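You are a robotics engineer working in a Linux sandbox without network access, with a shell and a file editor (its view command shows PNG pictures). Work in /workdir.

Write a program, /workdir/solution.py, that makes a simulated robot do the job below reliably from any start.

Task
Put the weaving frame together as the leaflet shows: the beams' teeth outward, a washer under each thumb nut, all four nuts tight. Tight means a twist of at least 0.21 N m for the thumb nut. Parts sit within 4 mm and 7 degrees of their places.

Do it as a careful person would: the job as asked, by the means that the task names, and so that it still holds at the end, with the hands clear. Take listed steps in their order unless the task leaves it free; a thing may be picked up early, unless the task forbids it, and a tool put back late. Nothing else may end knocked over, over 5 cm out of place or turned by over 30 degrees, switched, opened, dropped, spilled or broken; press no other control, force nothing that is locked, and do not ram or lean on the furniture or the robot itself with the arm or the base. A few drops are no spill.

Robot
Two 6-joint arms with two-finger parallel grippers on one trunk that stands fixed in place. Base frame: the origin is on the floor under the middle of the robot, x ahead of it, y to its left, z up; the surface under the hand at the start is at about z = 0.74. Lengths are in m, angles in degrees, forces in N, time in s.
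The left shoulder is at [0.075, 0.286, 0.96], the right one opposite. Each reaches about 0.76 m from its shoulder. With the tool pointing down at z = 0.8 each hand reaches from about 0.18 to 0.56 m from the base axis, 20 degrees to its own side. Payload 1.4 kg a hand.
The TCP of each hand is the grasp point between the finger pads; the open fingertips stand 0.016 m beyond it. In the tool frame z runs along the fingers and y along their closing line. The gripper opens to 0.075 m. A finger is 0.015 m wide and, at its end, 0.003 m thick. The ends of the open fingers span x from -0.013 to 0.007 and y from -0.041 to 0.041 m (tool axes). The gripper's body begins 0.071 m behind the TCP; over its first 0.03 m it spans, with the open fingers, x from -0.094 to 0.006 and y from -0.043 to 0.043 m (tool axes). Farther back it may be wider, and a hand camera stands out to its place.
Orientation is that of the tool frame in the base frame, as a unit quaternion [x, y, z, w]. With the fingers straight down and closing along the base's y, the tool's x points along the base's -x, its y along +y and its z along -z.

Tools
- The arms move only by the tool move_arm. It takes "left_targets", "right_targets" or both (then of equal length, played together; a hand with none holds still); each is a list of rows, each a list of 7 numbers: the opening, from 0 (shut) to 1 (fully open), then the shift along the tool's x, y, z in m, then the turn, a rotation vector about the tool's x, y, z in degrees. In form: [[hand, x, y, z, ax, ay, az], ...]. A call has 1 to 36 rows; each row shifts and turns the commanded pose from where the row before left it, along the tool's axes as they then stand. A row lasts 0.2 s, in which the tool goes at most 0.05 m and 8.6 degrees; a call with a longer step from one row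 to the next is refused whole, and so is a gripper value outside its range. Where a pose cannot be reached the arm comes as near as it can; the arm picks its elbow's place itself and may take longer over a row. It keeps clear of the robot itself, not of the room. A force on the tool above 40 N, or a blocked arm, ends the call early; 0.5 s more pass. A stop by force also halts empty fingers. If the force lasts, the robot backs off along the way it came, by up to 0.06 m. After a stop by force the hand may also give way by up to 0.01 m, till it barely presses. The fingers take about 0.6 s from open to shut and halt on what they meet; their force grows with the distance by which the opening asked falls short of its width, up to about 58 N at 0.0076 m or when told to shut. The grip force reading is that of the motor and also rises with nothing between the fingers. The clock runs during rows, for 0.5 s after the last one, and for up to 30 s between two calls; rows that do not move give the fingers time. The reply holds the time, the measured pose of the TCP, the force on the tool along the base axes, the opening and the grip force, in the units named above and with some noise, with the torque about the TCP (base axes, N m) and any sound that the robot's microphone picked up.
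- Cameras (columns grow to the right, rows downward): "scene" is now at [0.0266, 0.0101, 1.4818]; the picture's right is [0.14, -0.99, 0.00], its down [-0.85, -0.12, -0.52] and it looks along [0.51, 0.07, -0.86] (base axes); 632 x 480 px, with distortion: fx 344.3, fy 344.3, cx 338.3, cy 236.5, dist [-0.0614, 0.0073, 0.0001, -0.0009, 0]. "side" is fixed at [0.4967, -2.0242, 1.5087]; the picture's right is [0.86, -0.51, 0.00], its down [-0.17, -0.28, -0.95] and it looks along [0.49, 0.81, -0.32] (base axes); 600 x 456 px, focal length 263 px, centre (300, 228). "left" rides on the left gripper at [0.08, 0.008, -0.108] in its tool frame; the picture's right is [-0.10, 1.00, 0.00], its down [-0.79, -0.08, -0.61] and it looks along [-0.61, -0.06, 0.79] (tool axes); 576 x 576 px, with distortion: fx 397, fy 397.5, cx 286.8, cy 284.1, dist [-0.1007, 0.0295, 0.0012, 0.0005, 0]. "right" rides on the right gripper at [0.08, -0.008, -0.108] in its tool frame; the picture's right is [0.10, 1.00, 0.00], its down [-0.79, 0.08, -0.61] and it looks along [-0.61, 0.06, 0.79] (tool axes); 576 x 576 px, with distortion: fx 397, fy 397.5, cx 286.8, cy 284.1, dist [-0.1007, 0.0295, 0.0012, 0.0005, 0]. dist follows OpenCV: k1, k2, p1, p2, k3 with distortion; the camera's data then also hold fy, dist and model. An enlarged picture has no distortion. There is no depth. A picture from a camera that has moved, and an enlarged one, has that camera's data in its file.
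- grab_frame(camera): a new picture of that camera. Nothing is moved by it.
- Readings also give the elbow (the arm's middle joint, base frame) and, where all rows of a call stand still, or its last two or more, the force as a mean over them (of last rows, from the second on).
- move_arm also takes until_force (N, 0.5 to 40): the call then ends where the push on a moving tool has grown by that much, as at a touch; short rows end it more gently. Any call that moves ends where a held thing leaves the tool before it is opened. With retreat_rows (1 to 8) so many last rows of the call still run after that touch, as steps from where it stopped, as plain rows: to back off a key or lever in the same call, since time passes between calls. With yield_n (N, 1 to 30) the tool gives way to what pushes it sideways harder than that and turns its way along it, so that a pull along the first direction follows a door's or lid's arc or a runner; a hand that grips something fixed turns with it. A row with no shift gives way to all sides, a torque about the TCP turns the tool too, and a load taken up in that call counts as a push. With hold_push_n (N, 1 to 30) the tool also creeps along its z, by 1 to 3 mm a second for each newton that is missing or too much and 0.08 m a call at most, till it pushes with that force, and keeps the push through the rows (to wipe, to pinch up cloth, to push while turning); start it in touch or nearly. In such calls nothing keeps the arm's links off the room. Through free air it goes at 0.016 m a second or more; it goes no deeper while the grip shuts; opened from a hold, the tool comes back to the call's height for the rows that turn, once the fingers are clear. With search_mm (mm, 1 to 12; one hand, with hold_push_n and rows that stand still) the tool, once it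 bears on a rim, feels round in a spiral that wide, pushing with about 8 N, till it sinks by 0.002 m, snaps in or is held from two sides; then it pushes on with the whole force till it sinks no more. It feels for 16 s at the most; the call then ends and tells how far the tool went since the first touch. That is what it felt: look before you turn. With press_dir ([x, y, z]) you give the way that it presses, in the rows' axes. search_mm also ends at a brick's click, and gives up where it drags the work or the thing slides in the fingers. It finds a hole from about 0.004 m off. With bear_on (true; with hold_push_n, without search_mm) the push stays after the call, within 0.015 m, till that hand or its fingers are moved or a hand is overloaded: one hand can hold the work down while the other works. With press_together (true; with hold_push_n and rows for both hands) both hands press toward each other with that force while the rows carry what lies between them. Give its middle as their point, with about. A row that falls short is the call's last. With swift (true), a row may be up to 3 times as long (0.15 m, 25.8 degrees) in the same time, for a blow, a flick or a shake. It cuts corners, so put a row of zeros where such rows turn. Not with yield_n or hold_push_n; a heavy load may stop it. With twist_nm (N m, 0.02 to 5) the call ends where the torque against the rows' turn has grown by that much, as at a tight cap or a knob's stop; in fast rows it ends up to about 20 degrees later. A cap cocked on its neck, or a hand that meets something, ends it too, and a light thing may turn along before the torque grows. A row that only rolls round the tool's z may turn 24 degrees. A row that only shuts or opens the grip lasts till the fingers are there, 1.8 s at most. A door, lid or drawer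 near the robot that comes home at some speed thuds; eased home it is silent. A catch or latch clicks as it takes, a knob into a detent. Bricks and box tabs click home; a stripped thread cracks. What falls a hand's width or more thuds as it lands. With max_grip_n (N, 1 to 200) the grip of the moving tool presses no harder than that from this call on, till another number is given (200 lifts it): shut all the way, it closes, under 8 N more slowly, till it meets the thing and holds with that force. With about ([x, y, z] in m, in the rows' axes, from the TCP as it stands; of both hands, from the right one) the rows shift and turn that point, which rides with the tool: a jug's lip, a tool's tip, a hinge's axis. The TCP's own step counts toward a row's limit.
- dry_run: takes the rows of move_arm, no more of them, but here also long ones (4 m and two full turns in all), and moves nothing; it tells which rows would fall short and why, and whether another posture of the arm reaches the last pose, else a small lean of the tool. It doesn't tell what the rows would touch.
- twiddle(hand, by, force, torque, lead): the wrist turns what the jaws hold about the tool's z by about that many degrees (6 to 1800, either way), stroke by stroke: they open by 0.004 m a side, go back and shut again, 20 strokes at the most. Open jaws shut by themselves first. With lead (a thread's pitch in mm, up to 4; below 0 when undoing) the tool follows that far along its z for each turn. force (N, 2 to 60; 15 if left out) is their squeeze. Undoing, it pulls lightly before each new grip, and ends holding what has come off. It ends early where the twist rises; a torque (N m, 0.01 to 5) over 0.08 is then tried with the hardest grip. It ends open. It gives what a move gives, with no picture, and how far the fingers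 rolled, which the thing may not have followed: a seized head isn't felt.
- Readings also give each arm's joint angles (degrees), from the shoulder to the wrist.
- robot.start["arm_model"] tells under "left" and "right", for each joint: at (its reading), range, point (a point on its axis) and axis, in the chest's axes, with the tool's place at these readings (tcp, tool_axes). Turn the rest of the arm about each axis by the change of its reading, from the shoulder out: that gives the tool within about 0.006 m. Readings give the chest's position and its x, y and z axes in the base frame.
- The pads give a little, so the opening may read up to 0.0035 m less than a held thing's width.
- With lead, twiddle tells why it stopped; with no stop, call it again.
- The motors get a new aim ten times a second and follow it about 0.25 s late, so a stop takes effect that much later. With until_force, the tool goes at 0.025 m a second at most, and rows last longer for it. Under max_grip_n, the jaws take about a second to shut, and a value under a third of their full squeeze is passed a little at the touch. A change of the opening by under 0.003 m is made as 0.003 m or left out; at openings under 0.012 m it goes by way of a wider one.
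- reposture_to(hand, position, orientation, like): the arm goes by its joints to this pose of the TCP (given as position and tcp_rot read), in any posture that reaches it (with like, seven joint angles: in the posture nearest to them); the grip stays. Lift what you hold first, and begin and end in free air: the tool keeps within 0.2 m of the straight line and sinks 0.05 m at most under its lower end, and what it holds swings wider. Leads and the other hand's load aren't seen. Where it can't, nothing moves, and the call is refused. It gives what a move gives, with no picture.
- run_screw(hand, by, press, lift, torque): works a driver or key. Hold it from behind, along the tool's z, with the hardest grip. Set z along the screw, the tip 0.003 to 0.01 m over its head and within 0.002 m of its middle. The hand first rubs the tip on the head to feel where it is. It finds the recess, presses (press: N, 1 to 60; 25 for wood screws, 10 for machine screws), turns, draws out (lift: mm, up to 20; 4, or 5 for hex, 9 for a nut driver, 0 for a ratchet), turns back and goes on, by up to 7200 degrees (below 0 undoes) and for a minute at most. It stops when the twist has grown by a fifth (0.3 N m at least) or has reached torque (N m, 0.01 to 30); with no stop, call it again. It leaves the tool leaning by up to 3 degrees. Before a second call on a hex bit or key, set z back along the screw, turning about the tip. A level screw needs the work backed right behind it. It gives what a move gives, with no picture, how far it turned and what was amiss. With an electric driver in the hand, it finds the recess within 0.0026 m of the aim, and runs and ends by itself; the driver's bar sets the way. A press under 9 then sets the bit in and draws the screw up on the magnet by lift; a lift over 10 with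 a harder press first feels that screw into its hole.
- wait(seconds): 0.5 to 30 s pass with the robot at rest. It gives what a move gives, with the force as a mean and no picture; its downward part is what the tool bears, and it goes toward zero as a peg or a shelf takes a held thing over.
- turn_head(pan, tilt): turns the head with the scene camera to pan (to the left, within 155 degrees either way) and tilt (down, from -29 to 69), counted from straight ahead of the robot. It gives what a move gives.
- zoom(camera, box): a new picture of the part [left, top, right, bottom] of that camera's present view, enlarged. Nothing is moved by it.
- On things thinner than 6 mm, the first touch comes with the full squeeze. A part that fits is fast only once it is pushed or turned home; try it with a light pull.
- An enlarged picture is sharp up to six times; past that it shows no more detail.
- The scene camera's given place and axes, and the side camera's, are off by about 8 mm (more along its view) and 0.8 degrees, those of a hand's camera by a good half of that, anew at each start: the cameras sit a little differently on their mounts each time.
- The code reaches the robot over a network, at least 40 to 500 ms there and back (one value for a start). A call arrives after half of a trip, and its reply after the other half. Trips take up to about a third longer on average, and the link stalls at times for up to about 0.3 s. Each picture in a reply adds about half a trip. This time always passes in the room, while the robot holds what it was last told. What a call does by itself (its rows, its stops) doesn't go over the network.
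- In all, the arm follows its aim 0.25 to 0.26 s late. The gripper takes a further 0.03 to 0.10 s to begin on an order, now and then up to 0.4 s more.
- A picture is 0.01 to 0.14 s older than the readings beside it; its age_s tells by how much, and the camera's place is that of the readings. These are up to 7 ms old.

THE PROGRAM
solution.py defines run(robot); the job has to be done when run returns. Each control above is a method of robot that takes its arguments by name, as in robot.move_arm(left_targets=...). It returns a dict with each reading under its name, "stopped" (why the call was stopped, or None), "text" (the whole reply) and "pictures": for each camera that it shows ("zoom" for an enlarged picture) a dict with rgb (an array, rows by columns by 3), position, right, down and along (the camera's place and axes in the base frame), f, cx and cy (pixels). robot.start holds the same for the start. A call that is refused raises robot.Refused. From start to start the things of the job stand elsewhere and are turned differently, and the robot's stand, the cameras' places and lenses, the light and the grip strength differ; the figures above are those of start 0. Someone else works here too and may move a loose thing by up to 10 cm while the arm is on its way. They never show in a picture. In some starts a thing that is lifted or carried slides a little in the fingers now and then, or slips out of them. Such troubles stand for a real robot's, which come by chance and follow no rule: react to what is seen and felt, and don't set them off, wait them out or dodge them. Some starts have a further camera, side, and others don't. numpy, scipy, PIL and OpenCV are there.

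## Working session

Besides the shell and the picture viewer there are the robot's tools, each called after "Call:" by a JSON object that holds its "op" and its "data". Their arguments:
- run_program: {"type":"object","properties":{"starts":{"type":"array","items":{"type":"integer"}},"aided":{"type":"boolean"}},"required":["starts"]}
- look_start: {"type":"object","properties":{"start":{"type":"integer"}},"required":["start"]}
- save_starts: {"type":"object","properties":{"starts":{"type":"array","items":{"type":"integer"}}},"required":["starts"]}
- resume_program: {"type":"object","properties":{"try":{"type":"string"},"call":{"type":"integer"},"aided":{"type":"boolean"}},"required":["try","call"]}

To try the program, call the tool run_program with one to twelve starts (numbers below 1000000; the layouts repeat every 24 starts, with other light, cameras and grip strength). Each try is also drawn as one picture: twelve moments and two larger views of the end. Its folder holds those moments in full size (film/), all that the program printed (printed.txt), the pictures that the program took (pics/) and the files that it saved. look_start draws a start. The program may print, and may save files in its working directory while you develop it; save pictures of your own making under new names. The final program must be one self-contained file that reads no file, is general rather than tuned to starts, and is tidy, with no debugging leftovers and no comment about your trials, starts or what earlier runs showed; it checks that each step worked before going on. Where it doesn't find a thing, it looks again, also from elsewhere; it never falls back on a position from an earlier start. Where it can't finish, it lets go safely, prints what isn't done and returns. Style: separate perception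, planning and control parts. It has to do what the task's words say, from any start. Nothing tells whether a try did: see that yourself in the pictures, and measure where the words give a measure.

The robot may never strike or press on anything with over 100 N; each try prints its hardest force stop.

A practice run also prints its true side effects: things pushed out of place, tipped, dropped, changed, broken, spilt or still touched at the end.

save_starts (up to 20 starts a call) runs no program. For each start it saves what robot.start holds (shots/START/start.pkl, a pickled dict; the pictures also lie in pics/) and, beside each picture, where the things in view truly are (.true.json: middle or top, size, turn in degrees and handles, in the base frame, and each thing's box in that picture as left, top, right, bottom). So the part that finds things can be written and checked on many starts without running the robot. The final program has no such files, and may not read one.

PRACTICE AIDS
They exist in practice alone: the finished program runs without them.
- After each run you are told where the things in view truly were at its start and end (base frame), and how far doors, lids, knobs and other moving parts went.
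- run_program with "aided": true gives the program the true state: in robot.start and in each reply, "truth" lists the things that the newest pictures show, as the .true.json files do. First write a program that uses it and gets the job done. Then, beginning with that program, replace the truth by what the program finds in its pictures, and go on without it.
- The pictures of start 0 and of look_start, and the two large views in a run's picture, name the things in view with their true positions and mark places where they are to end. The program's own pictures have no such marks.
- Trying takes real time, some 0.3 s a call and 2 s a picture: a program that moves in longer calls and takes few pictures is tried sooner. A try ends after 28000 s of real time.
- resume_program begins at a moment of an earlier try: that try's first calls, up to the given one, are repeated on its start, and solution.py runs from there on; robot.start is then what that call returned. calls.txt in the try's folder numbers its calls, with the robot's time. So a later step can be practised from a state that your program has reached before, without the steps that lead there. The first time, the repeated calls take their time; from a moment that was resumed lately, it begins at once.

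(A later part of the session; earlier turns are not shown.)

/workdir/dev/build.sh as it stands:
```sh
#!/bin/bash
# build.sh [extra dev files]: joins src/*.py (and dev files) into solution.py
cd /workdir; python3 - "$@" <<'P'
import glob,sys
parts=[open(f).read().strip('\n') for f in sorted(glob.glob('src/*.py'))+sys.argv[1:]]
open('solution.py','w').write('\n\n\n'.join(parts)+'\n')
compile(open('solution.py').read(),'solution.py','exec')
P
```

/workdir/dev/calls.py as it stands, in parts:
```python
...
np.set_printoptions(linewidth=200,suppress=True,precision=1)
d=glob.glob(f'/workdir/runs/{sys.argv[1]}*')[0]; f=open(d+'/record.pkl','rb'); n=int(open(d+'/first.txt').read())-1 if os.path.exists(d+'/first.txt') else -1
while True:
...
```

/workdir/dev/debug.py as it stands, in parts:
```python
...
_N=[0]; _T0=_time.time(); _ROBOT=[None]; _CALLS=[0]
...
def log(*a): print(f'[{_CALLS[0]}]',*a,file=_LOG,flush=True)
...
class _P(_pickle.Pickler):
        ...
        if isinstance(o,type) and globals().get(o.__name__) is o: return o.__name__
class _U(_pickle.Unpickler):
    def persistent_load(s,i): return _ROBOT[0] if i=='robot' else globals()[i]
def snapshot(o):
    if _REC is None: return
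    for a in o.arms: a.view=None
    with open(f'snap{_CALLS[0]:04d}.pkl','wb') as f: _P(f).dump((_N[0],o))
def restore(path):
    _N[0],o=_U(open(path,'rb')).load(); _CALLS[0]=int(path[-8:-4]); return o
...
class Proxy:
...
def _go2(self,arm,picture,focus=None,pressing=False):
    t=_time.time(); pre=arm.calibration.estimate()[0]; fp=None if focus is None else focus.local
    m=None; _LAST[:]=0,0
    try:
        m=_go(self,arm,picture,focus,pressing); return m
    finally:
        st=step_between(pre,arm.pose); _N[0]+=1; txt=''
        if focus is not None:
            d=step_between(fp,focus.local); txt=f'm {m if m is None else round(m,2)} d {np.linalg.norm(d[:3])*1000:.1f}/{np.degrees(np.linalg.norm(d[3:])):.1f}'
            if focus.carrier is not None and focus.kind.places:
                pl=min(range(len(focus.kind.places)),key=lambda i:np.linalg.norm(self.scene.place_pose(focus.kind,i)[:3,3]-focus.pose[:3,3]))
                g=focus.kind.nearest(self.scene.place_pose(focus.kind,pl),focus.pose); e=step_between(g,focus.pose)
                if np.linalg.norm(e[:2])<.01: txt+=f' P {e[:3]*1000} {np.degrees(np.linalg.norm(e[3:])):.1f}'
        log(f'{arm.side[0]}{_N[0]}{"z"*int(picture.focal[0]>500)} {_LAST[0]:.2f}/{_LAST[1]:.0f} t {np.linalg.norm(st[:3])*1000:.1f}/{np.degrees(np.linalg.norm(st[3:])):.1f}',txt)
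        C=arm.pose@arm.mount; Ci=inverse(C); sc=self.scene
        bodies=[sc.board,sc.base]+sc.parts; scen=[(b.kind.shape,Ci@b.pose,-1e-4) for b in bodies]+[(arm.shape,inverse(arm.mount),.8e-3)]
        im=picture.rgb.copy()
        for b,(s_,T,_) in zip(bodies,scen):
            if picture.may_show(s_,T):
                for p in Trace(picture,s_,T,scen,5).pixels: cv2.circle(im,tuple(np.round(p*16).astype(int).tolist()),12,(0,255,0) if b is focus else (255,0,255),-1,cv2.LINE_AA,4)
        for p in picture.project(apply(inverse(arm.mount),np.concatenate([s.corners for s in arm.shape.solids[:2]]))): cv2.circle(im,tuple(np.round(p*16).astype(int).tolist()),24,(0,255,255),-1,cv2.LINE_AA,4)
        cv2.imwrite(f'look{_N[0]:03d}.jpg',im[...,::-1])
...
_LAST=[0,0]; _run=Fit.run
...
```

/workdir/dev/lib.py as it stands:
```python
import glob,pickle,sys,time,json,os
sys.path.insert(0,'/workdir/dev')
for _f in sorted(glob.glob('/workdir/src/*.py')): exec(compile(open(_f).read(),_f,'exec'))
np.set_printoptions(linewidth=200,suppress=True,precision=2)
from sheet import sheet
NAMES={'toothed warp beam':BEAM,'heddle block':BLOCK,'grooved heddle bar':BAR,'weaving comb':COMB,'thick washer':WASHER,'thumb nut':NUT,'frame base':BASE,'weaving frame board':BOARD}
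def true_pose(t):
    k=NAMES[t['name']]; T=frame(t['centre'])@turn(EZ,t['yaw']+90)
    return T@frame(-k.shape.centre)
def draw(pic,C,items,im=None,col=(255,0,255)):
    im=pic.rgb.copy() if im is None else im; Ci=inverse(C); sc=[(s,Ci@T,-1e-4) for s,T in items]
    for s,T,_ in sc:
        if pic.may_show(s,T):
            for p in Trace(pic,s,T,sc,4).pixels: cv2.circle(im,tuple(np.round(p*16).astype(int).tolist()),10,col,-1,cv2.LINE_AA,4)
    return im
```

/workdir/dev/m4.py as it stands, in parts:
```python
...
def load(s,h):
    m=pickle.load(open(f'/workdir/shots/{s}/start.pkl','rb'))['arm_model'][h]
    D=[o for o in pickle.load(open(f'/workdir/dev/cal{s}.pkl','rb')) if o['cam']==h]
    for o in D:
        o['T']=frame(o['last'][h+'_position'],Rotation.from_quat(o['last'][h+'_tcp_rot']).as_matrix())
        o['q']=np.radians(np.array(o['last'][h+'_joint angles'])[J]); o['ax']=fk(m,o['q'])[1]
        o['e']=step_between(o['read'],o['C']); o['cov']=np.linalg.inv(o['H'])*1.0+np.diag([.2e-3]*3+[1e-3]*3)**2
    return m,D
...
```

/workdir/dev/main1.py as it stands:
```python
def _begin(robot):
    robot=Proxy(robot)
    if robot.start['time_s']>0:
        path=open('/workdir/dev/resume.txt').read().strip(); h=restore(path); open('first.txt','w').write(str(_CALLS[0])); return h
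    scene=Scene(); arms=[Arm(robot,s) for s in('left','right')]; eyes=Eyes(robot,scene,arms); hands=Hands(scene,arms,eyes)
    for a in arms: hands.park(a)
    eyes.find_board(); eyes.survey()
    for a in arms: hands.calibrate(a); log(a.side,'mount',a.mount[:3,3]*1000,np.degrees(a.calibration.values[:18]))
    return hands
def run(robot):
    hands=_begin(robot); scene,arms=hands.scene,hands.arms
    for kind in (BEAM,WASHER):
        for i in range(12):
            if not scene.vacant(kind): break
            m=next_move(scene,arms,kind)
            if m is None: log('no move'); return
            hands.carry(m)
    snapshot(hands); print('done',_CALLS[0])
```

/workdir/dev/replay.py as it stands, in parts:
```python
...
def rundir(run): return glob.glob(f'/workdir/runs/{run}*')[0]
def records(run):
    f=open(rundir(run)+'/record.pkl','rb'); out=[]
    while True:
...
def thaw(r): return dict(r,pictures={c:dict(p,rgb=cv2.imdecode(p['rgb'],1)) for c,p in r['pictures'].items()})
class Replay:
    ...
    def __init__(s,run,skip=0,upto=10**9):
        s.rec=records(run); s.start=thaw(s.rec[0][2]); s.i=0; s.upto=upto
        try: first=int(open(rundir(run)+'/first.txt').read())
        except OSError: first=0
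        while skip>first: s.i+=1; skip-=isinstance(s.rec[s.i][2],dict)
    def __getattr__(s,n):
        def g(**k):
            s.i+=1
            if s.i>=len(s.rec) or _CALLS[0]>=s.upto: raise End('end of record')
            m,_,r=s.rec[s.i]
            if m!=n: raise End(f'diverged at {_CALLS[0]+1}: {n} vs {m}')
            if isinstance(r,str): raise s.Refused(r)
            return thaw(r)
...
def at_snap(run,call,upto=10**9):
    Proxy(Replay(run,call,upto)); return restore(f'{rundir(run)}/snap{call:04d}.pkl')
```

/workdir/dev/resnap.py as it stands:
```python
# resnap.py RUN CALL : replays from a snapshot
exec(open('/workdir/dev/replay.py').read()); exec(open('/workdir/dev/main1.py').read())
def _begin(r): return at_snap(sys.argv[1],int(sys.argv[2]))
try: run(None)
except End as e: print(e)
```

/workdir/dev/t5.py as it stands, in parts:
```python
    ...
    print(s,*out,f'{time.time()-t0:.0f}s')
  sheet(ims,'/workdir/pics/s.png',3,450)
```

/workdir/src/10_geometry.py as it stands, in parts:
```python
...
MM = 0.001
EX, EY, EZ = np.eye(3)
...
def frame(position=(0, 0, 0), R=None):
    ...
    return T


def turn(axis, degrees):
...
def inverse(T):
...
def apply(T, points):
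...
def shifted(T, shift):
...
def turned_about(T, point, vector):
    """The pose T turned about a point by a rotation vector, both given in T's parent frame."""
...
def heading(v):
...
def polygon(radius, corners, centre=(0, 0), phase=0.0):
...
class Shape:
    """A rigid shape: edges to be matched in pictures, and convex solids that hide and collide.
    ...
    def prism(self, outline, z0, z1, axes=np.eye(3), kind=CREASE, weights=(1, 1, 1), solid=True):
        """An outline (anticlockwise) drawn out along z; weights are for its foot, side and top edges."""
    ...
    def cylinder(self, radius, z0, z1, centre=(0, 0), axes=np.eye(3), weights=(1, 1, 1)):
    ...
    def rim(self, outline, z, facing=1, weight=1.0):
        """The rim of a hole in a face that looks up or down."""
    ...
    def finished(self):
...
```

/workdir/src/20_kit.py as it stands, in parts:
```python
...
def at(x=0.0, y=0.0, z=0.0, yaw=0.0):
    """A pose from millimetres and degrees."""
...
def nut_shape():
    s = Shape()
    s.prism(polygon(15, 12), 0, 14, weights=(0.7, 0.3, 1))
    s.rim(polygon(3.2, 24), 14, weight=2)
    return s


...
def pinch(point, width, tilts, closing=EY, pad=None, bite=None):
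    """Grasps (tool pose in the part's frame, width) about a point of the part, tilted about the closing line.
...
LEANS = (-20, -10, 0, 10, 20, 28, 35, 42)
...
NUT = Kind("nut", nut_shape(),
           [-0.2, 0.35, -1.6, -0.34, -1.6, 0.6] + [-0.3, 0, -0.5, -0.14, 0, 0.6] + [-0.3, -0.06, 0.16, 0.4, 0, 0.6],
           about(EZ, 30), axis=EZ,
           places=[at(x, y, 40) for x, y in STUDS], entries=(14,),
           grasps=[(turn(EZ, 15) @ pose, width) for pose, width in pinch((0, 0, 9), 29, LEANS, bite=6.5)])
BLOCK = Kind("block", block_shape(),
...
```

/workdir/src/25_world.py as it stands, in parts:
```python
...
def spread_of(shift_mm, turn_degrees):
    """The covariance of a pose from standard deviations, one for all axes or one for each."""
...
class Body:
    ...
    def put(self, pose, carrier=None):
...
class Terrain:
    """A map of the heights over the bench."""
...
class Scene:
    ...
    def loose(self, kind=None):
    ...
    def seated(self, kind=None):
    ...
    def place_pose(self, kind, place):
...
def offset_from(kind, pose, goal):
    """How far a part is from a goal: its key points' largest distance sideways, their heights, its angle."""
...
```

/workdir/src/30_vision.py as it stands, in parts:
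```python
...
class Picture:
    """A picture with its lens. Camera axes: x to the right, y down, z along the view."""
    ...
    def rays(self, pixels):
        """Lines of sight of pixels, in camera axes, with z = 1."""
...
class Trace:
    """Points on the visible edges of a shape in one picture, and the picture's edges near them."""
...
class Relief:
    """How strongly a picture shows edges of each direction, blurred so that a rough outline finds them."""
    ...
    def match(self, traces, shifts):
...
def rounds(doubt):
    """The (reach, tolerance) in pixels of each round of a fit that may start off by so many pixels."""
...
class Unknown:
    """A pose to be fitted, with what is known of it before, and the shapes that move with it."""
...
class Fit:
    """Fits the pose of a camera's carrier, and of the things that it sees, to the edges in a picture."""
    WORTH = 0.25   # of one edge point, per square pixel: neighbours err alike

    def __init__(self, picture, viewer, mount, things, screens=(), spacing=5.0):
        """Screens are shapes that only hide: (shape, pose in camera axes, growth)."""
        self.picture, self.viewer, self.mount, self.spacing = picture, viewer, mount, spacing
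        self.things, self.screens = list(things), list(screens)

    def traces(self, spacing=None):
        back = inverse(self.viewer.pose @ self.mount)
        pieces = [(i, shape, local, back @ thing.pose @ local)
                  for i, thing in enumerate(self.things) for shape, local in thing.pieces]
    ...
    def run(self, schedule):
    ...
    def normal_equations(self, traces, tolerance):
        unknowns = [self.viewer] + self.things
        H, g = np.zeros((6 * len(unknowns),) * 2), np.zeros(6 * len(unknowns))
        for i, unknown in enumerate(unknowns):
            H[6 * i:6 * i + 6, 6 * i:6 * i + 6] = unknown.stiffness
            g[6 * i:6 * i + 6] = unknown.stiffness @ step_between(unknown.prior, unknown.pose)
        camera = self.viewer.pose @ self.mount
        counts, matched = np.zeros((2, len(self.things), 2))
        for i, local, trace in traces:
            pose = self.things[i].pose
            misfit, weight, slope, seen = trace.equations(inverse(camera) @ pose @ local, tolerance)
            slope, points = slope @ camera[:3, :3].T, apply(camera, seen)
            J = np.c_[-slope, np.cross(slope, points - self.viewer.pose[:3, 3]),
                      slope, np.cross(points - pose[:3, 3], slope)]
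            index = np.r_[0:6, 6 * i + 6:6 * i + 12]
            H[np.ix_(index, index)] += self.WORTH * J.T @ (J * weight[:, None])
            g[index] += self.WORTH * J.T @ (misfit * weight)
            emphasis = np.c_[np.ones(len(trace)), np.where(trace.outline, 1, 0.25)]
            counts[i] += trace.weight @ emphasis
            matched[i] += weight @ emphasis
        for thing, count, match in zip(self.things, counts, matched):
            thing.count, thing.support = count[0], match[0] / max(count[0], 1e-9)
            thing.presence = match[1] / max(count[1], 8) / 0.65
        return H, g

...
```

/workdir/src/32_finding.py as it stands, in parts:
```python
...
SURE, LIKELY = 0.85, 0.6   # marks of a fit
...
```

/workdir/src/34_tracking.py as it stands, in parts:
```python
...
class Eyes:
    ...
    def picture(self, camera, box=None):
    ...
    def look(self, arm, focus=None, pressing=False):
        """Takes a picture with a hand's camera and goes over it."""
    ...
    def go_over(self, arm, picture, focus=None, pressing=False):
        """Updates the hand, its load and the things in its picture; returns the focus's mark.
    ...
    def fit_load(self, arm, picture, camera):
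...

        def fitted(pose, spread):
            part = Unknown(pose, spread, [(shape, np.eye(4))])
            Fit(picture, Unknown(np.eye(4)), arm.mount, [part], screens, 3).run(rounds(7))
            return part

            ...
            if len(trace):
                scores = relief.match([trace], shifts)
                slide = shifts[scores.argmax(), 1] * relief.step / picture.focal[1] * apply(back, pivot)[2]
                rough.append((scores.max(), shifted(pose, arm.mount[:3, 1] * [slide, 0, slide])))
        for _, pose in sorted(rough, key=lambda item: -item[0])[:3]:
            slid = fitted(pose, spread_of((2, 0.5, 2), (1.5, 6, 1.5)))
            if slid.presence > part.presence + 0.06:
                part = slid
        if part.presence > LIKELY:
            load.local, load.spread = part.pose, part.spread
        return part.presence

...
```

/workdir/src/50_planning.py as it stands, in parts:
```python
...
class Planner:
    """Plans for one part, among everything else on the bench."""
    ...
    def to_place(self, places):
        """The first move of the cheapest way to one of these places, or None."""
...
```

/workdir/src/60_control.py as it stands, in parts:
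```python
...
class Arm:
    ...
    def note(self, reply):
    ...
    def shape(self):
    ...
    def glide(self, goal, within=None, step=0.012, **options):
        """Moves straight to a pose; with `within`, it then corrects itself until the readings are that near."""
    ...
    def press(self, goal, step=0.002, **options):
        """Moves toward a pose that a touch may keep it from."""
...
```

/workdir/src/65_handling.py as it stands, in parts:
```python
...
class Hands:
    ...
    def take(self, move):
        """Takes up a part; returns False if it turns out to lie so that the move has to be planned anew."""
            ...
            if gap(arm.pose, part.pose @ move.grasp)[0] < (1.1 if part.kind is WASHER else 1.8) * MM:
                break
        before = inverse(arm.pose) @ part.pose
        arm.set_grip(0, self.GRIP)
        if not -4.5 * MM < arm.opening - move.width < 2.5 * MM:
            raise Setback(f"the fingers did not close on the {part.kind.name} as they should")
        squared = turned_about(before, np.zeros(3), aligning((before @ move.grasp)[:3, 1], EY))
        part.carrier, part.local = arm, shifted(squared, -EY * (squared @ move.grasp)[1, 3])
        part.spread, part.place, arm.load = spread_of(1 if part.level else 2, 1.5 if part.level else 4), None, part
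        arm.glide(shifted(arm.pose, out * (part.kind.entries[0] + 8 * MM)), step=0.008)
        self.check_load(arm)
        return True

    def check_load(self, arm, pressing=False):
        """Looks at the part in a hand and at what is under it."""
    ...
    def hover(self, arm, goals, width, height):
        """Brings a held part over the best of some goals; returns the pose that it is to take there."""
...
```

```bash
cd /workdir; dev/L +1
```

```text
[121] MOVE right washer from [529.4 -195.1 758.8] cost 0.0 lean 0 w 0.022 to 3 t=1
[124] r47 0.56/646 t 3.3/0.3 m 1.2 d 0.1/0.0
[126] r48 0.55/680 t 1.0/0.2 m 1.06 d 0.1/0.1
[129] r49 0.55/681 t 0.3/0.1 m 1.04 d 0.1/0.1
[132] r50 0.57/582 t 0.3/0.0 m 1.21 d 0.3/0.1
[134] r51 0.58/695 t 1.2/0.4 m 1.11 d 0.0/0.1 P [1.4 -0.2 38.2] 0.3
[136] r52 0.59/611 t 0.3/0.1 m 1.05 d 0.0/0.1 P [0.6 -0.9 23.] 0.4
[138] r53 0.57/586 t 0.3/0.0 m 0.92 d 0.0/0.1 P [-0.5 -0.7 20.1] 0.2
[140] r54 0.59/568 t 0.0/0.0 m 0.91 d 0.0/0.1 P [-0.5 -0.8 20.1] 0.3
[142] r55 0.58/570 t 0.5/0.1 m 0.99 d 0.0/0.1 P [0.5 -0.6 20.8] 0.0
[144] r56 0.58/528 t 0.2/0.2 m 0.88 d 0.0/0.1 P [-0. -0.9 14.5] 0.2
[146] r57 0.56/482 t 0.3/0.1 m 0.79 d 0.0/0.0 P [-0.2 -0.7 0.9] 0.1
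[149] r58 0.55/618 t 0.3/0.0 m 0.76 d 0.6/0.7 P [-0.5 -0. -0.2] 0.7
[149] MOVE right washer from [528. -250. 758.8] cost 3.1 lean 35 w 0.022 to 1 t=54
[151] r59 0.60/836 t 0.8/0.1 m 1.22 d 0.1/0.0
[154] r60 0.59/805 t 1.4/0.2 m 1.25 d 0.1/0.0
[159] r61 0.56/794 t 1.0/0.1 m 1.27 d 0.3/0.2
[166] r62 0.55/830 t 0.4/0.1 m 1.23 d 0.0/0.3
[169] r63 0.58/845 t 0.2/0.1 m 1.16 d 0.3/0.4
[171] r64 0.64/773 t 1.0/0.2 m 1.18 d 4.8/1.3 P [4.8 -1.6 39.5] 1.7
[173] r65 0.62/884 t 1.0/0.1 m 1.0 d 0.1/0.1 P [0.2 0.1 22.6] 0.1
[175] r66 0.62/902 t 0.2/0.1 m 0.79 d 0.1/0.0 P [0.9 1. 16.8] 0.2
[177] r67 0.62/913 t 1.1/0.1 m 0.85 d 0.1/0.1 P [-1.5 -0.2 19.] 0.3
[179] r68 0.63/868 t 0.9/0.0 m 1.2 d 0.1/0.0 P [1. 1.1 24.1] 0.1
[181] r69 0.60/907 t 1.0/0.1 m 0.85 d 0.1/0.0 P [-1.2 0.8 19.2] 0.3
[183] r70 0.61/905 t 0.5/0.1 m 0.83 d 0.1/0.0 P [-1.1 -0. 20.3] 0.3
[185] r71 0.62/864 t 1.6/0.1 m 0.97 d 0.1/0.0 P [2.3 0.2 12.9] 0.3
[187] r72 0.62/838 t 1.2/0.1 m 0.62 d 0.1/0.0 P [2.2 -0.1 1.5] 0.6
[190] r73 0.63/941 t 0.4/0.0 m 1.08 d 0.5/0.5 P [0.2 -0.3 -0.3] 0.4
[190] MOVE right washer from [526.9 -305.2 758.8] cost 4.1 lean 35 w 0.022 to 2 t=122
[192] r74 0.52/821 t 0.5/0.1 m 1.24 d 0.2/0.1
[195] r75 0.50/788 t 0.6/0.0 m 1.23 d 0.2/0.2
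[201] r76 0.54/791 t 1.1/0.1 m 1.28 d 0.2/0.3
[203] r77 0.52/788 t 0.8/0.1 m 1.27 d 0.2/0.1
[206] r78 0.50/856 t 0.9/0.1 m 0.99 d 0.6/0.2
[208] r79 0.54/771 t 2.3/0.4 m 1.22 d 0.1/0.2 P [-2. -0.6 36.1] 0.7
[210] r80 0.52/748 t 0.8/0.1 m 0.83 d 0.1/0.2 P [0.9 -2.1 20.5] 0.2
[212] r81 0.50/751 t 1.1/0.1 m 1.0 d 0.1/0.1 P [1.5 -1.2 22.2] 0.2
[214] r82 0.53/753 t 0.4/0.0 m 0.89 d 0.1/0.1 P [0.7 -1. 20.7] 0.4
[216] r83 0.52/759 t 0.8/0.1 m 1.06 d 0.1/0.0 P [0.4 1.3 22.6] 0.5
[218] r84 0.56/742 t 0.7/0.0 m 0.93 d 0.0/0.0 P [0.3 1. 17.9] 0.3
[220] r85 0.55/750 t 0.8/0.1 m 0.99 d 0.1/0.1 P [-0.2 0.6 21.8] 0.2
[222] r86 0.56/712 t 1.2/0.2 m 1.02 d 0.1/0.0 P [-1. -0.6 9.9] 0.2
[224] r87 0.58/676 t 1.3/0.2 m 0.98 d 0.1/0.0 P [0.3 0.7 0.9] 0.3
[227] r88 0.60/797 t 1.1/0.2 m 1.15 d 0.8/0.3 P [0.1 0.5 0.5] 0.3
[227] MOVE right block from [557.7 -135.3 766.9] cost 2.0 lean 31 w 0.02 to (array([454., -131., 749.]), -1, 0) t=191
[229] r89 0.57/1035 t 0.7/0.3 m 0.97 d 0.4/0.4
[232] r90 0.56/1052 t 0.4/0.1 m 1.05 d 0.2/0.3
[234] r91 0.51/899 t 0.4/0.1 m 0.94 d 0.2/0.3
[237] r92 0.55/905 t 1.0/0.1 m 0.82 d 0.8/0.7
[239] r93 0.49/685 t 0.5/0.2 m 1.01 d 0.0/0.1
[241] r94 0.50/652 t 0.4/0.1 m 1.01 d 0.1/0.1
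[245] r95 0.49/841 t 0.5/0.1 m 1.0 d 0.4/0.0
[245] MOVE right washer from [529.8 -139.9 758.9] cost 8.8 lean 10 w 0.022 to (array([374.5, 19. , 749.]), -1, 0) t=225
[247] r96 0.47/822 t 0.3/0.1 m 1.08 d 0.1/0.0
[249] r97 0.46/695 t 0.2/0.0 m 0.96 d 0.1/0.1
[251] r98 0.43/659 t 0.4/0.1 m 0.95 d 0.0/0.1
[254] r99 0.47/740 t 0.5/0.1 m 1.08 d 0.2/0.2
[257] r100 0.59/354 t 1.6/0.2 m 1.07 d 0.1/0.1
[259] r101 0.56/321 t 0.5/0.0 m 1.0 d 0.0/0.1
[263] r102 0.59/408 t 0.7/0.0 m 1.09 d 0.6/0.1
[263] MOVE left washer from [374.8 18.5 751.] cost 2.0 lean 28 w 0.022 to 0 t=267
[267] l103 0.67/580 t 1.0/0.2 m 1.29 d 0.3/0.2
[269] l104 0.64/482 t 1.3/0.1 m 1.19 d 0.2/1.0
[272] l105 0.64/434 t 0.3/0.1 m 1.22 d 0.1/1.0
[275] l106 0.65/554 t 0.7/0.1 m 1.23 d 0.9/0.6
[277] l107 0.60/773 t 0.8/0.1 m 1.17 d 0.1/0.1 P [-0.3 -2.3 41.8] 0.4
[279] l108 0.58/849 t 0.4/0.1 m 0.97 d 0.1/0.0 P [0.1 -0.5 21.5] 0.2
[281] l109 0.61/844 t 1.3/0.2 m 0.96 d 0.1/0.0 P [-0.7 0.4 12.1] 0.2
[283] l110 0.61/861 t 0.7/0.1 m 0.92 d 0.0/0.1 P [-0.5 0.3 1.2] 0.2
[286] l111 0.59/909 t 0.5/0.1 m 1.03 d 0.9/0.5 P [0.6 0.5 0.4] 0.5
```

```bash
cd /workdir; cat > dev/crop.py <<'E'
# crop.py RUN COLS HALF n1 n2 ... : the fingers' region of look pictures, enlarged
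import sys,glob,cv2,numpy as np
d=glob.glob(f'/workdir/runs/{sys.argv[1]}*')[0] if sys.argv[1]!='rp' else '/tmp/rp'; cols=int(sys.argv[2]); h=int(sys.argv[3]); ims=[]; S=min(1200//cols,440)
for n in sys.argv[4:]:
    im=cv2.imread(f'{d}/look{int(n):03d}.jpg'); im=cv2.resize(im[max(245-h,0):245+h,max(288-h,0):288+h],(S,S),interpolation=cv2.INTER_CUBIC); cv2.putText(im,n,(2,14),0,.5,(0,0,255),1); ims.append(im)
while len(ims)%cols: ims.append(ims[0]*0)
cv2.imwrite('/workdir/pics/s.png',np.vstack([np.hstack(ims[i:i+cols]) for i in range(0,len(ims),cols)]))
E
python3 dev/crop.py 018 4 75 63 64 68 71
```

```text
(no output)
```

View /workdir/pics/s.png

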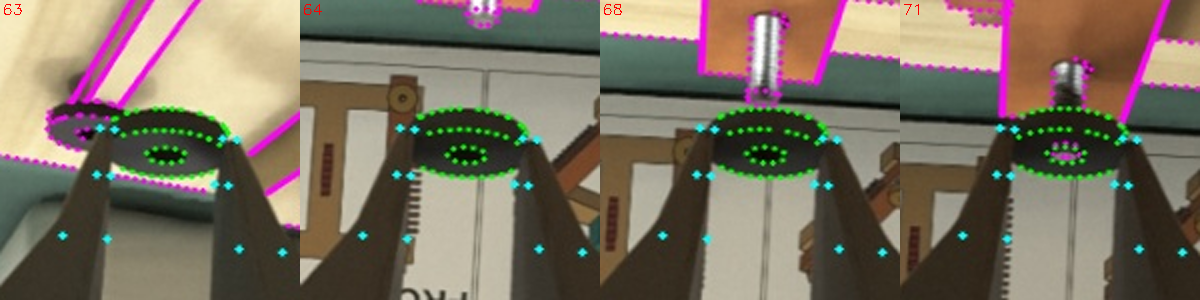

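```bash
cd /workdir; python3 - <<'E'
p='src/34_tracking.py'; s=open(p).read()
old=s[s.index('        def fitted(pose, spread)'):s.index('        if part.presence > LIKELY:\n            load.local')]
new='''        def fitted(start, spread):
            part = Unknown(load.local, spread, [(shape, np.eye(4))])
            part.pose = start
            Fit(picture, Unknown(np.eye(4)), arm.mount, [part], screens, 3).run(rounds(7))
            return part

        pivot = EZ * 0.012
        falling, swinging = np.r_[arm.pose[2, :3] * [1, 0, 1], 0, 0, 0], np.r_[np.cross(EY, load.local[:3, 3] - pivot), EY]
        sliding = np.array([falling * 4 * MM, np.r_[EZ, 0, 0, 0] * 1.5 * MM, swinging * 0.2])
        sliding = sliding.T @ sliding
        part = fitted(load.local, load.spread + sliding * 0.003 + spread_of(0.05, 0.2))
        relief, rough = Relief(picture, 2), []
        shifts = np.array(list(itertools.product((-1, 0, 1), range(-16, 17))), np.int32)
        for tilt in np.arange(-6, 7) * 2.2 * MM / shape.radius:
            pose = turned_about(load.local, pivot, EY * tilt)
            trace = Trace(picture, shape, back @ pose, screens + [(shape, back @ pose, -0.1 * MM)], 4)
            if len(trace):
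                scores = relief.match([trace], shifts)
                slide = shifts[scores.argmax(), 1] * relief.step / picture.focal[1] * apply(back, pivot)[2]
                rough.append((scores.max(), shifted(pose, arm.mount[:3, 1] * [slide, 0, slide])))
        for _, pose in sorted(rough, key=lambda item: -item[0])[:3]:
            slid = fitted(pose, load.spread + sliding + spread_of(0.4, 1))
            if slid.presence > part.presence + 0.1:
                part = slid
'''
s=s.replace(old,new)
open(p,'w').write(s)
p='src/30_vision.py'; s=open(p).read()
s=s.replace('''            H[np.ix_(index, index)] += self.WORTH * J.T @ (J * weight[:, None])
            g[index] += self.WORTH * J.T @ (misfit * weight)
''','''            worth = self.WORTH * weight
            swelling = worth * trace.outline / math.sqrt(worth @ trace.outline + self.BLUR ** -2)
            H[np.ix_(index, index)] += J.T @ (J * worth[:, None]) - np.outer(swelling @ J, swelling @ J)
            g[index] += J.T @ (misfit * worth) - (swelling @ J) * (swelling @ misfit)
''')
s=s.replace('''    WORTH = 0.25   # of one edge point, per square pixel: neighbours err alike
''','''    WORTH = 0.25   # of one edge point, per square pixel: neighbours err alike
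    BLUR = 0.6     # pixels by which a whole outline may seem swollen or shrunk
''')
open(p,'w').write(s)
p='src/65_handling.py'; s=open(p).read()
s=s.replace("spread_of(1 if part.level else 2, 1.5 if part.level else 4)","spread_of(0.5 if part.level else 1.5, 1.5 if part.level else 4)")
open(p,'w').write(s)
p='dev/replay.py'; s=open(p).read()
s=s.replace('''            s.i+=1
            if s.i>=len''','''            s.i+=1
            if n=='move_arm' and s.i<len(s.rec) and s.rec[s.i][0]!=n: s.i-=1; _CALLS[0]-=1; return thaw(s.moved)
            if n=='grab_frame':
                while s.i<len(s.rec) and s.rec[s.i][0]=='move_arm':
                    s.moved=s.rec[s.i][2]; s.i+=1; _CALLS[0]+=1
                    for a in s.arms: a.note(s.moved)
            if s.i<len(s.rec) and s.rec[s.i][0]=='move_arm': s.moved=s.rec[s.i][2]
            if s.i>=len''')
s=s.replace("s.upto=upto\n","s.upto=upto; s.arms=[]; s.moved=None\n")
s=s.replace("    Proxy(Replay(run,call,upto)); return restore(f'{rundir(run)}/snap{call:04d}.pkl')","    r=Replay(run,call,upto); Proxy(r); h=restore(f'{rundir(run)}/snap{call:04d}.pkl'); r.arms=h.arms; return h")
open(p,'w').write(s)
E
python3 dev/resnap.py 018 149; cut -c1-90 /tmp/rp/log.txt | head -17 | tail -12; python3 dev/resnap.py 018 190; cut -c1-90 /tmp/rp/log.txt | head -17 | tail -12
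```

```text
[149] MOVE right washer from [ 528.  -250.   758.8] cost 3.1 lean 35 w 0.022 to 1 t=0
[151] r59 0.60/836 t 0.8/0.1 m 1.21 d 0.1/0.0
[154] r60 0.57/805 t 1.3/0.2 m 1.24 d 0.2/0.1
[159] r61 0.54/792 t 1.0/0.2 m 1.25 d 0.4/0.3
[206] r78 0.50/858 t 0.9/0.1 m 0.96 d 0.5/0.4
[208] r79 0.50/776 t 2.4/0.3 m 1.2 d 0.0/0.1 P [-2.3 -1.  36.3] 0.7
[210] r80 0.50/750 t 0.8/0.1 m 0.81 d 0.0/0.2 P [ 0.6 -2.4 20.6] 0.2
[212] r81 0.49/752 t 1.0/0.1 m 0.96 d 0.0/0.0 P [ 1.2 -1.6 22.3] 0.2
[214] r82 0.52/751 t 0.4/0.1 m 0.91 d 0.0/0.1 P [ 0.3 -1.4 20.9] 0.4
[216] r83 0.51/752 t 0.7/0.1 m 1.05 d 0.0/0.0 P [ 0.   0.9 22.8] 0.5
[218] r84 0.54/744 t 0.7/0.0 m 0.92 d 0.0/0.0 P [ 0.   0.6 18.1] 0.3
[220] r85 0.54/747 t 0.8/0.1 m 0.98 d 0.0/0.1 P [-0.6  0.2 22. ] 0.2
[222] r86 0.56/704 t 1.2/0.2 m 1.01 d 0.0/0.0 P [-1.4 -1.  10.1] 0.2
[224] r87 0.57/677 t 1.3/0.2 m 0.99 d 0.1/0.0 P [-0.   0.3  1.1] 0.3
[227] r88 0.60/799 t 1.1/0.2 m 1.13 d 0.7/0.3 P [0.1 0.4 0.6] 0.2
[227] MOVE right block from [ 557.7 -135.3  766.9] cost 2.0 lean 31 w 0.02 to (array([ 461Traceback (most recent call last):
  File "/workdir/dev/resnap.py", line 4, in <module>
    try: run(None)
         ~~~^^^^^^
  File "<string>", line 17, in run
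  File "/workdir/dev/debug.py", line 75, in _carry2
    return _carry(self,m)
  File "/workdir/src/65_handling.py", line 49, in carry
    if not self.take(move):
           ~~~~~~~~~^^^^^^
  File "/workdir/src/65_handling.py", line 82, in take
    raise Setback(f"the fingers did not close on the {part.kind.name} as they should")
Setback: the fingers did not close on the washer as they should
Traceback (most recent call last):
  File "/workdir/dev/resnap.py", line 4, in <module>
    try: run(None)
         ~~~^^^^^^
  File "<string>", line 17, in run
  File "/workdir/dev/debug.py", line 75, in _carry2
    return _carry(self,m)
  File "/workdir/src/65_handling.py", line 49, in carry
    if not self.take(move):
           ~~~~~~~~~^^^^^^
  File "/workdir/src/65_handling.py", line 87, in take
    self.check_load(arm)
    ~~~~~~~~~~~~~~~^^^^^
  File "/workdir/src/65_handling.py", line 94, in check_load
    raise Setback(f"the {part.kind.name} is not in the fingers as it was")
Setback: the washer is not in the fingers as it was
```

```bash
cd /workdir; python3 - <<'E'
p='dev/debug.py'; s=open(p).read()
s=s.replace('''class _U(''','''class _PL(_P):
    def persistent_id(s,o):
        if isinstance(o,np.ndarray) and o.nbytes>500000: return 'None'
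        return _P.persistent_id(s,o)
class _U(''')
s=s.replace("return _ROBOT[0] if i=='robot' else globals()[i]","return _ROBOT[0] if i=='robot' else None if i=='None' else globals()[i]")
s=s.replace("    m=None; _LAST[:]=0,0\n","""    m=None; _LAST[:]=0,0
    if _REC is not None:
        with open(f'look{_N[0]+1:03d}.pkl','wb') as f: _PL(f).dump((self,arm,picture,focus,pressing,cv2.imencode('.png',picture.rgb,[cv2.IMWRITE_PNG_COMPRESSION,1])[1]))
""")
open(p,'w').write(s)
p='dev/replay.py'; s=open(p).read()
s+='''def at_look(run,n):
    eyes,arm,pic,focus,pressing,png=_U(open(f'{rundir(run)}/look{n:03d}.pkl','rb')).load()
    pic.rgb=cv2.imdecode(png,1); pic.smooth=cv2.GaussianBlur(pic.rgb.astype(np.float32),(0,0),0.7); eyes.scene.surroundings=Terrain(); _N[0]=n-1
    return eyes,arm,pic,focus,pressing
'''
open(p,'w').write(s)
E
cat > dev/relook.py <<'E'
# relook.py RUN n1 n2 ... : goes over saved looks again
exec(open('/workdir/dev/replay.py').read())
for n in sys.argv[2:]:
    eyes,*a=at_look(sys.argv[1],int(n))
    try: eyes.go_over(*a)
    except Setback as e: log(e)
print(open('log.txt').read())
E
cat > dev/x2.py <<'E'
def run(robot):
    hands=_begin(robot); scene,arms,eyes=hands.scene,hands.arms,hands.eyes; robot=eyes.robot
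    m=min([m for p in scene.loose(NUT) for m in [Planner(scene,arms,p).to_place([3])] if m],key=lambda m:m.cost); log(m.arm.side,m.cost,m.place)
    assert hands.take(m); arm,part=m.arm,m.part
    local=inverse(scene.base.pose)@hands.hover(arm,[scene.place_pose(NUT,3)],m.width,.034)
    def tool_at(h): return shifted(scene.base.pose@local,EZ*h)@inverse(part.local)
    for i in range(5):
        arm.glide(tool_at(.017),step=.006); hands.check_load(arm)
        if offset_from(NUT,part.pose,scene.base.pose@local)[0]<.0006: break
    arm.press(tool_at(.009),.001); hands.check_load(arm,True); snapshot(hands)
    for i in range(3):
        r=robot.twiddle(hand=arm.side,by=360,lead=1.5,force=15,torque=.05); arm.note(r); arm.aim=arm.reading; log(r['text']); arm.grip=arm.opening
        if i==0: part.put(part.pose); arm.load=None; part.level=False
        part.spread=spread_of((.3,.3,3),(1,1,20)); eyes.look(arm,part); log('nut',(inverse(scene.base.pose)@part.pose)[:3,3]*1000,heading(part.pose[:3,0]))
E
echo /workdir/runs/018_start0/snap0286.pkl > dev/resume.txt; dev/build.sh dev/debug.py dev/main1.py dev/x2.py
```

```text
(no output)
```

Call:
{"op": "resume_program", "data": {"try": "runs/018_start0", "call": 286}}

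```text
start 0: the program crashed; ended at 438 s after 19 calls; force stops 0; side effects: lap nut3 is still touched; picture: runs/019_start0/film.png
truly, at the start (base frame, m): toothed warp beam middle [0.51, 0.27, 0.767], turned -90.0 degrees; heddle block middle [0.571, -0.125, 0.768], turned 12.0 degrees; toothed warp beam middle [0.51, 0.34, 0.767], turned -90.0 degrees; heddle block middle [0.408, -0.283, 0.772], turned -116.0 degrees; grooved heddle bar middle [0.574, 0.486, 0.76], turned 134.0 degrees; weaving comb middle [0.62, -0.29, 0.789], turned -90.0 degrees; thick washer middle [0.544, -0.13, 0.759], turned -89.0 degrees; thick washer middle [0.545, -0.185, 0.759], turned -90.0 degrees; thick washer middle [0.545, -0.24, 0.759], turned -90.0 degrees; thick washer middle [0.545, -0.295, 0.759], turned -90.0 degrees; thumb nut middle [0.382, -0.163, 0.756], turned -147.0 degrees; thumb nut middle [0.368, -0.107, 0.756], turned -162.0 degrees; thumb nut middle [0.495, -0.203, 0.756], turned -163.0 degrees; thumb nut middle [0.38, -0.226, 0.756], turned -12.0 degrees; frame base middle [0.52, 0.07, 0.776], turned -90.0 degrees; weaving frame board middle [0.51, 0.07, 0.754], turned -90.0 degrees
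truly, at the end (base frame, m): toothed warp beam middle [0.52, -0.045, 0.777], turned -90.0 degrees; heddle block middle [0.468, -0.123, 0.772], turned -90.0 degrees; toothed warp beam middle [0.521, 0.185, 0.777], turned 90.0 degrees; heddle block middle [0.408, -0.283, 0.772], turned -116.0 degrees; grooved heddle bar middle [0.574, 0.486, 0.76], turned 134.0 degrees; weaving comb middle [0.62, -0.29, 0.789], turned -90.0 degrees; thick washer middle [0.596, 0.18, 0.787], turned -144.0 degrees; thick washer middle [0.444, -0.04, 0.787], turned -46.0 degrees; thick washer middle [0.594, -0.04, 0.787], turned -24.0 degrees; thick washer middle [0.446, 0.181, 0.787], turned 22.0 degrees; thumb nut middle [0.382, -0.163, 0.756], turned -147.0 degrees; thumb nut middle [0.368, -0.107, 0.756], turned -162.0 degrees; thumb nut middle [0.495, -0.203, 0.756], turned -163.0 degrees; thumb nut middle [0.445, -0.039, 0.812], turned -63.0 degrees; weaving frame board middle [0.51, 0.07, 0.754], turned -90.0 degrees; frame base middle [0.52, 0.07, 0.776], turned -90.0 degrees
Traceback (most recent call last):
  File "solution.py", line 2004, in run
    arm.glide(tool_at(.017),step=.006); hands.check_load(arm)
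                                        ~~~~~~~~~~~~~~~~^^^^^
  File "solution.py", line 1813, in check_load
    raise Setback(f"the {part.kind.name} is not in the fingers as it was")
<run_path>.Setback: the nut is not in the fingers as it was
```

```bash
cd /workdir; tail -n +5 runs/019*/log.txt | grep -v '^left\|^chest\|^head\|elbow\|joint' | cut -c1-400
```

```text
[299] r115 0.51/375 t 0.2/0.1 m 0.8 d 0.0/0.1
[301] r116 0.59/802 t 1.0/0.2 m 0.72 d 1.0/1.0 P [ 1.7 -2.1 35.8] 0.7
[303] r117 0.60/704 t 0.3/0.1 m 0.61 d 0.1/0.2 P [-1.1  0.8 16.4] 0.3
[305] r118 0.59/713 t 0.6/0.1 m 0.56 d 0.0/0.0 P [-0.4  1.1 16.6] 0.2
```

```bash
cd /workdir; head -5 runs/019*/log.txt; python3 dev/crop.py 019 4 85 113 115 116 118; cp pics/s.png pics/a.png; python3 - <<'E'
import cv2,glob,numpy as np
fs=sorted(glob.glob('/workdir/runs/019*/pics/*_right.png'))[-4:]
row=np.hstack([cv2.resize(cv2.imread(f)[160:330,203:373],(300,300),interpolation=cv2.INTER_CUBIC) for f in fs])
cv2.imwrite('/workdir/pics/s.png',np.vstack([cv2.imread('/workdir/pics/a.png'),row]))
E
```

```text
[286] right 2.0411948025622433e-05 3
[290] r112 0.51/575 t 1.2/0.2 m 0.93 d 0.1/0.0
[292] r113 0.48/414 t 0.3/0.1 m 0.86 d 0.2/0.4
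[296] r114 0.54/348 t 0.4/0.0 m 0.81 d 0.1/0.3
[299] r115 0.51/375 t 0.2/0.1 m 0.8 d 0.0/0.1
```

View /workdir/pics/s.png

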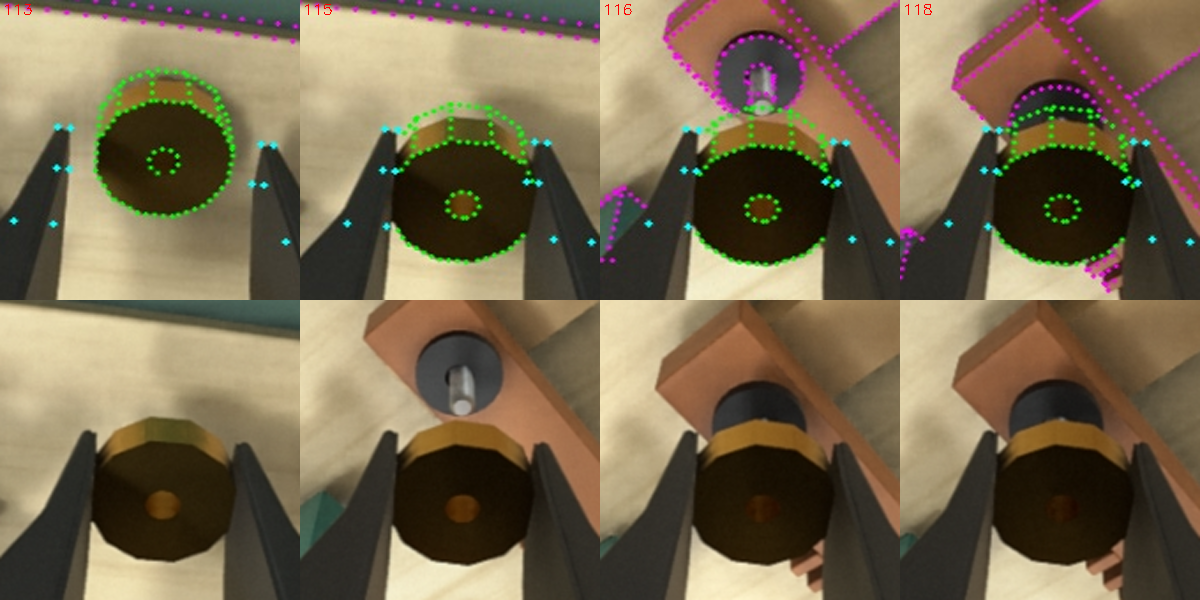

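```bash
cd /workdir; python3 - <<'E'
import cv2,glob,numpy as np
fs=sorted(glob.glob('/workdir/runs/017*/pics/*_zoom.png'))[-3:]
a=cv2.imread(fs[1])[270:420,426:576]; b=cv2.imread(fs[2])[170:320,426:576]
g=lambda im:(255*(im/255.)**.6).astype(np.uint8)
c=cv2.imread('/workdir/runs/019_start0/look116.jpg')[100:250,200:350]
cv2.imwrite('/workdir/pics/s.png',np.hstack([cv2.resize(i,(420,420),interpolation=cv2.INTER_CUBIC) for i in (g(a),g(b),c)]))
E
```

```text
(no output)
```

View /workdir/pics/s.png

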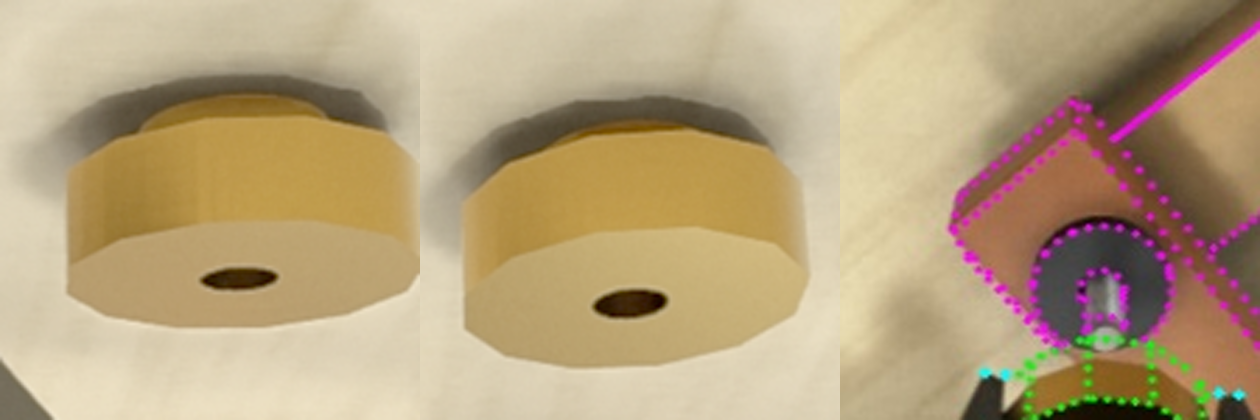

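```bash
cd /workdir; cat > /tmp/a.py <<'E'
exec(open('/workdir/dev/replay.py').read())
rec=[r for r in records('017') if r[0]=='zoom'][-3:]
def mk(z0,rh,R=15,hole=3.2):
    s=Shape(); s.prism(polygon(R,12),z0,14,weights=(1,.3,1)); s.cylinder(rh,0,z0,weights=(2,1,0)); s.rim(polygon(hole,24),14,weight=2); return s.finished()
for r,px in ((rec[1],(511,369)),(rec[2],(501,278))):
    pic=Picture(thaw(r[2])['pictures']['zoom']); C=pic.read_pose; res=[]
    p=C[:3,3]+C[:3,:3]@pic.rays(px)[0]*.175
    best=None
    for yaw in (0,10,20):
        u=Unknown(frame(p-EZ*.014)@turn(EZ,yaw),spread_of(15,6),[(mk(5,9),np.eye(4))]); Fit(pic,Unknown(C),np.eye(4),[u],[],2).run(rounds(20)*2)
        if best is None or u.support>best.support: best=u
    for z0 in (4,4.5,5,5.5,6):
        row=[]
        for rh in (7,8,8.5,9,9.5,10):
            u=Unknown(best.pose,spread_of(15,6),[(mk(z0,rh),np.eye(4))]); Fit(pic,Unknown(C),np.eye(4),[u],[],2).run(rounds(6)*2); row.append(u.support)
        print(z0,np.round(np.array(row)*100))
E
python3 /tmp/a.py
```

```text
4 [51. 55. 52. 47. 46. 42.]
4.5 [49. 57. 58. 55. 48. 46.]
5 [57. 67. 55. 53. 52. 51.]
5.5 [52. 55. 50. 42. 45. 46.]
6 [50. 55. 50. 45. 41. 43.]
4 [55. 52. 48. 45. 45. 44.]
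4.5 [53. 53. 50. 47. 46. 46.]
5 [64. 63. 58. 56. 56. 54.]
5.5 [49. 51. 46. 43. 42. 41.]
6 [49. 50. 44. 43. 43. 41.]
```

```bash
cd /workdir; python3 - <<'E'
p='src/20_kit.py'; s=open(p).read()
s=s.replace('''    s.prism(polygon(15, 12), 0, 14, weights=(0.7, 0.3, 1))
''','''    s.prism(polygon(15, 12), 5, 14, weights=(0.7, 0.3, 1))
    s.cylinder(8, 0, 5, weights=(0.5, 0.3, 0))
''')
s=s.replace("pinch((0, 0, 9), 29, LEANS, bite=6.5)","pinch((0, 0, 9.5), 29, LEANS, bite=6.5)")
open(p,'w').write(s)
p='src/65_handling.py'; s=open(p).read()
s+='''        part.local = at(*part.local[:2, 3] / MM, local[2, 3] / MM, heading(part.local[:3, 0]))
'''
open(p,'w').write(s)
p='dev/x2.py'; s=open(p).read()
s=s.replace("    m=min(","    for p in scene.seated(): p.local=at(*p.local[:2,3]/MM,p.kind.places[p.place][2,3]/MM,heading(p.local[:3,0]))\n    m=min(")
open(p,'w').write(s)
E
python3 dev/relook.py 019 113 115 116 117 118;  dev/build.sh dev/debug.py dev/main1.py dev/x2.py
```

```text
[0] r113 0.54/405 t 0.3/0.1 m 1.03 d 0.2/0.5
[0] r115 0.54/369 t 0.2/0.1 m 1.15 d 0.0/0.1
[0] r116 0.60/805 t 1.0/0.2 m 1.0 d 1.0/0.8 P [ 1.8 -2.1 35.8] 0.5
[0] r117 0.62/703 t 0.3/0.1 m 0.9 d 0.1/0.3 P [-1.1  0.8 16.3] 0.3
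[0] r118 0.61/710 t 0.7/0.1 m 0.82 d 0.1/0.2 P [-0.3  1.1 16.5] 0.2
```

Call:
{"op": "resume_program", "data": {"try": "runs/018_start0", "call": 286}}

```text
start 0: the program ran to its end; ended at 577 s after 28 calls; force stops 0; side effects: none; picture: runs/020_start0/film.png
truly, at the start (base frame, m): toothed warp beam middle [0.51, 0.27, 0.767], turned -90.0 degrees; heddle block middle [0.571, -0.125, 0.768], turned 12.0 degrees; toothed warp beam middle [0.51, 0.34, 0.767], turned -90.0 degrees; heddle block middle [0.408, -0.283, 0.772], turned -116.0 degrees; grooved heddle bar middle [0.574, 0.486, 0.76], turned 134.0 degrees; weaving comb middle [0.62, -0.29, 0.789], turned -90.0 degrees; thick washer middle [0.544, -0.13, 0.759], turned -89.0 degrees; thick washer middle [0.545, -0.185, 0.759], turned -90.0 degrees; thick washer middle [0.545, -0.24, 0.759], turned -90.0 degrees; thick washer middle [0.545, -0.295, 0.759], turned -90.0 degrees; thumb nut middle [0.382, -0.163, 0.756], turned -147.0 degrees; thumb nut middle [0.368, -0.107, 0.756], turned -162.0 degrees; thumb nut middle [0.495, -0.203, 0.756], turned -163.0 degrees; thumb nut middle [0.38, -0.226, 0.756], turned -12.0 degrees; frame base middle [0.52, 0.07, 0.776], turned -90.0 degrees; weaving frame board middle [0.51, 0.07, 0.754], turned -90.0 degrees
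truly, at the end (base frame, m): toothed warp beam middle [0.521, -0.045, 0.777], turned -89.0 degrees; heddle block middle [0.468, -0.123, 0.772], turned -90.0 degrees; toothed warp beam middle [0.521, 0.184, 0.777], turned 90.0 degrees; heddle block middle [0.408, -0.283, 0.772], turned -116.0 degrees; grooved heddle bar middle [0.574, 0.486, 0.76], turned 134.0 degrees; weaving comb middle [0.62, -0.29, 0.789], turned -90.0 degrees; thick washer middle [0.596, 0.18, 0.787], turned -144.0 degrees; thick washer middle [0.446, -0.041, 0.787], turned -45.0 degrees; thick washer middle [0.446, 0.18, 0.787], turned 22.0 degrees; thumb nut middle [0.382, -0.163, 0.756], turned -147.0 degrees; thumb nut middle [0.368, -0.107, 0.756], turned -162.0 degrees; thumb nut middle [0.495, -0.203, 0.756], turned -163.0 degrees; thumb nut middle [0.446, -0.041, 0.801], turned 125.0 degrees; weaving frame board middle [0.51, 0.07, 0.754], turned -90.0 degrees; frame base middle [0.521, 0.07, 0.776], turned -90.0 degrees; leaflet middle [0.76, 0.043, 0.888], turned -87.0 degrees
```

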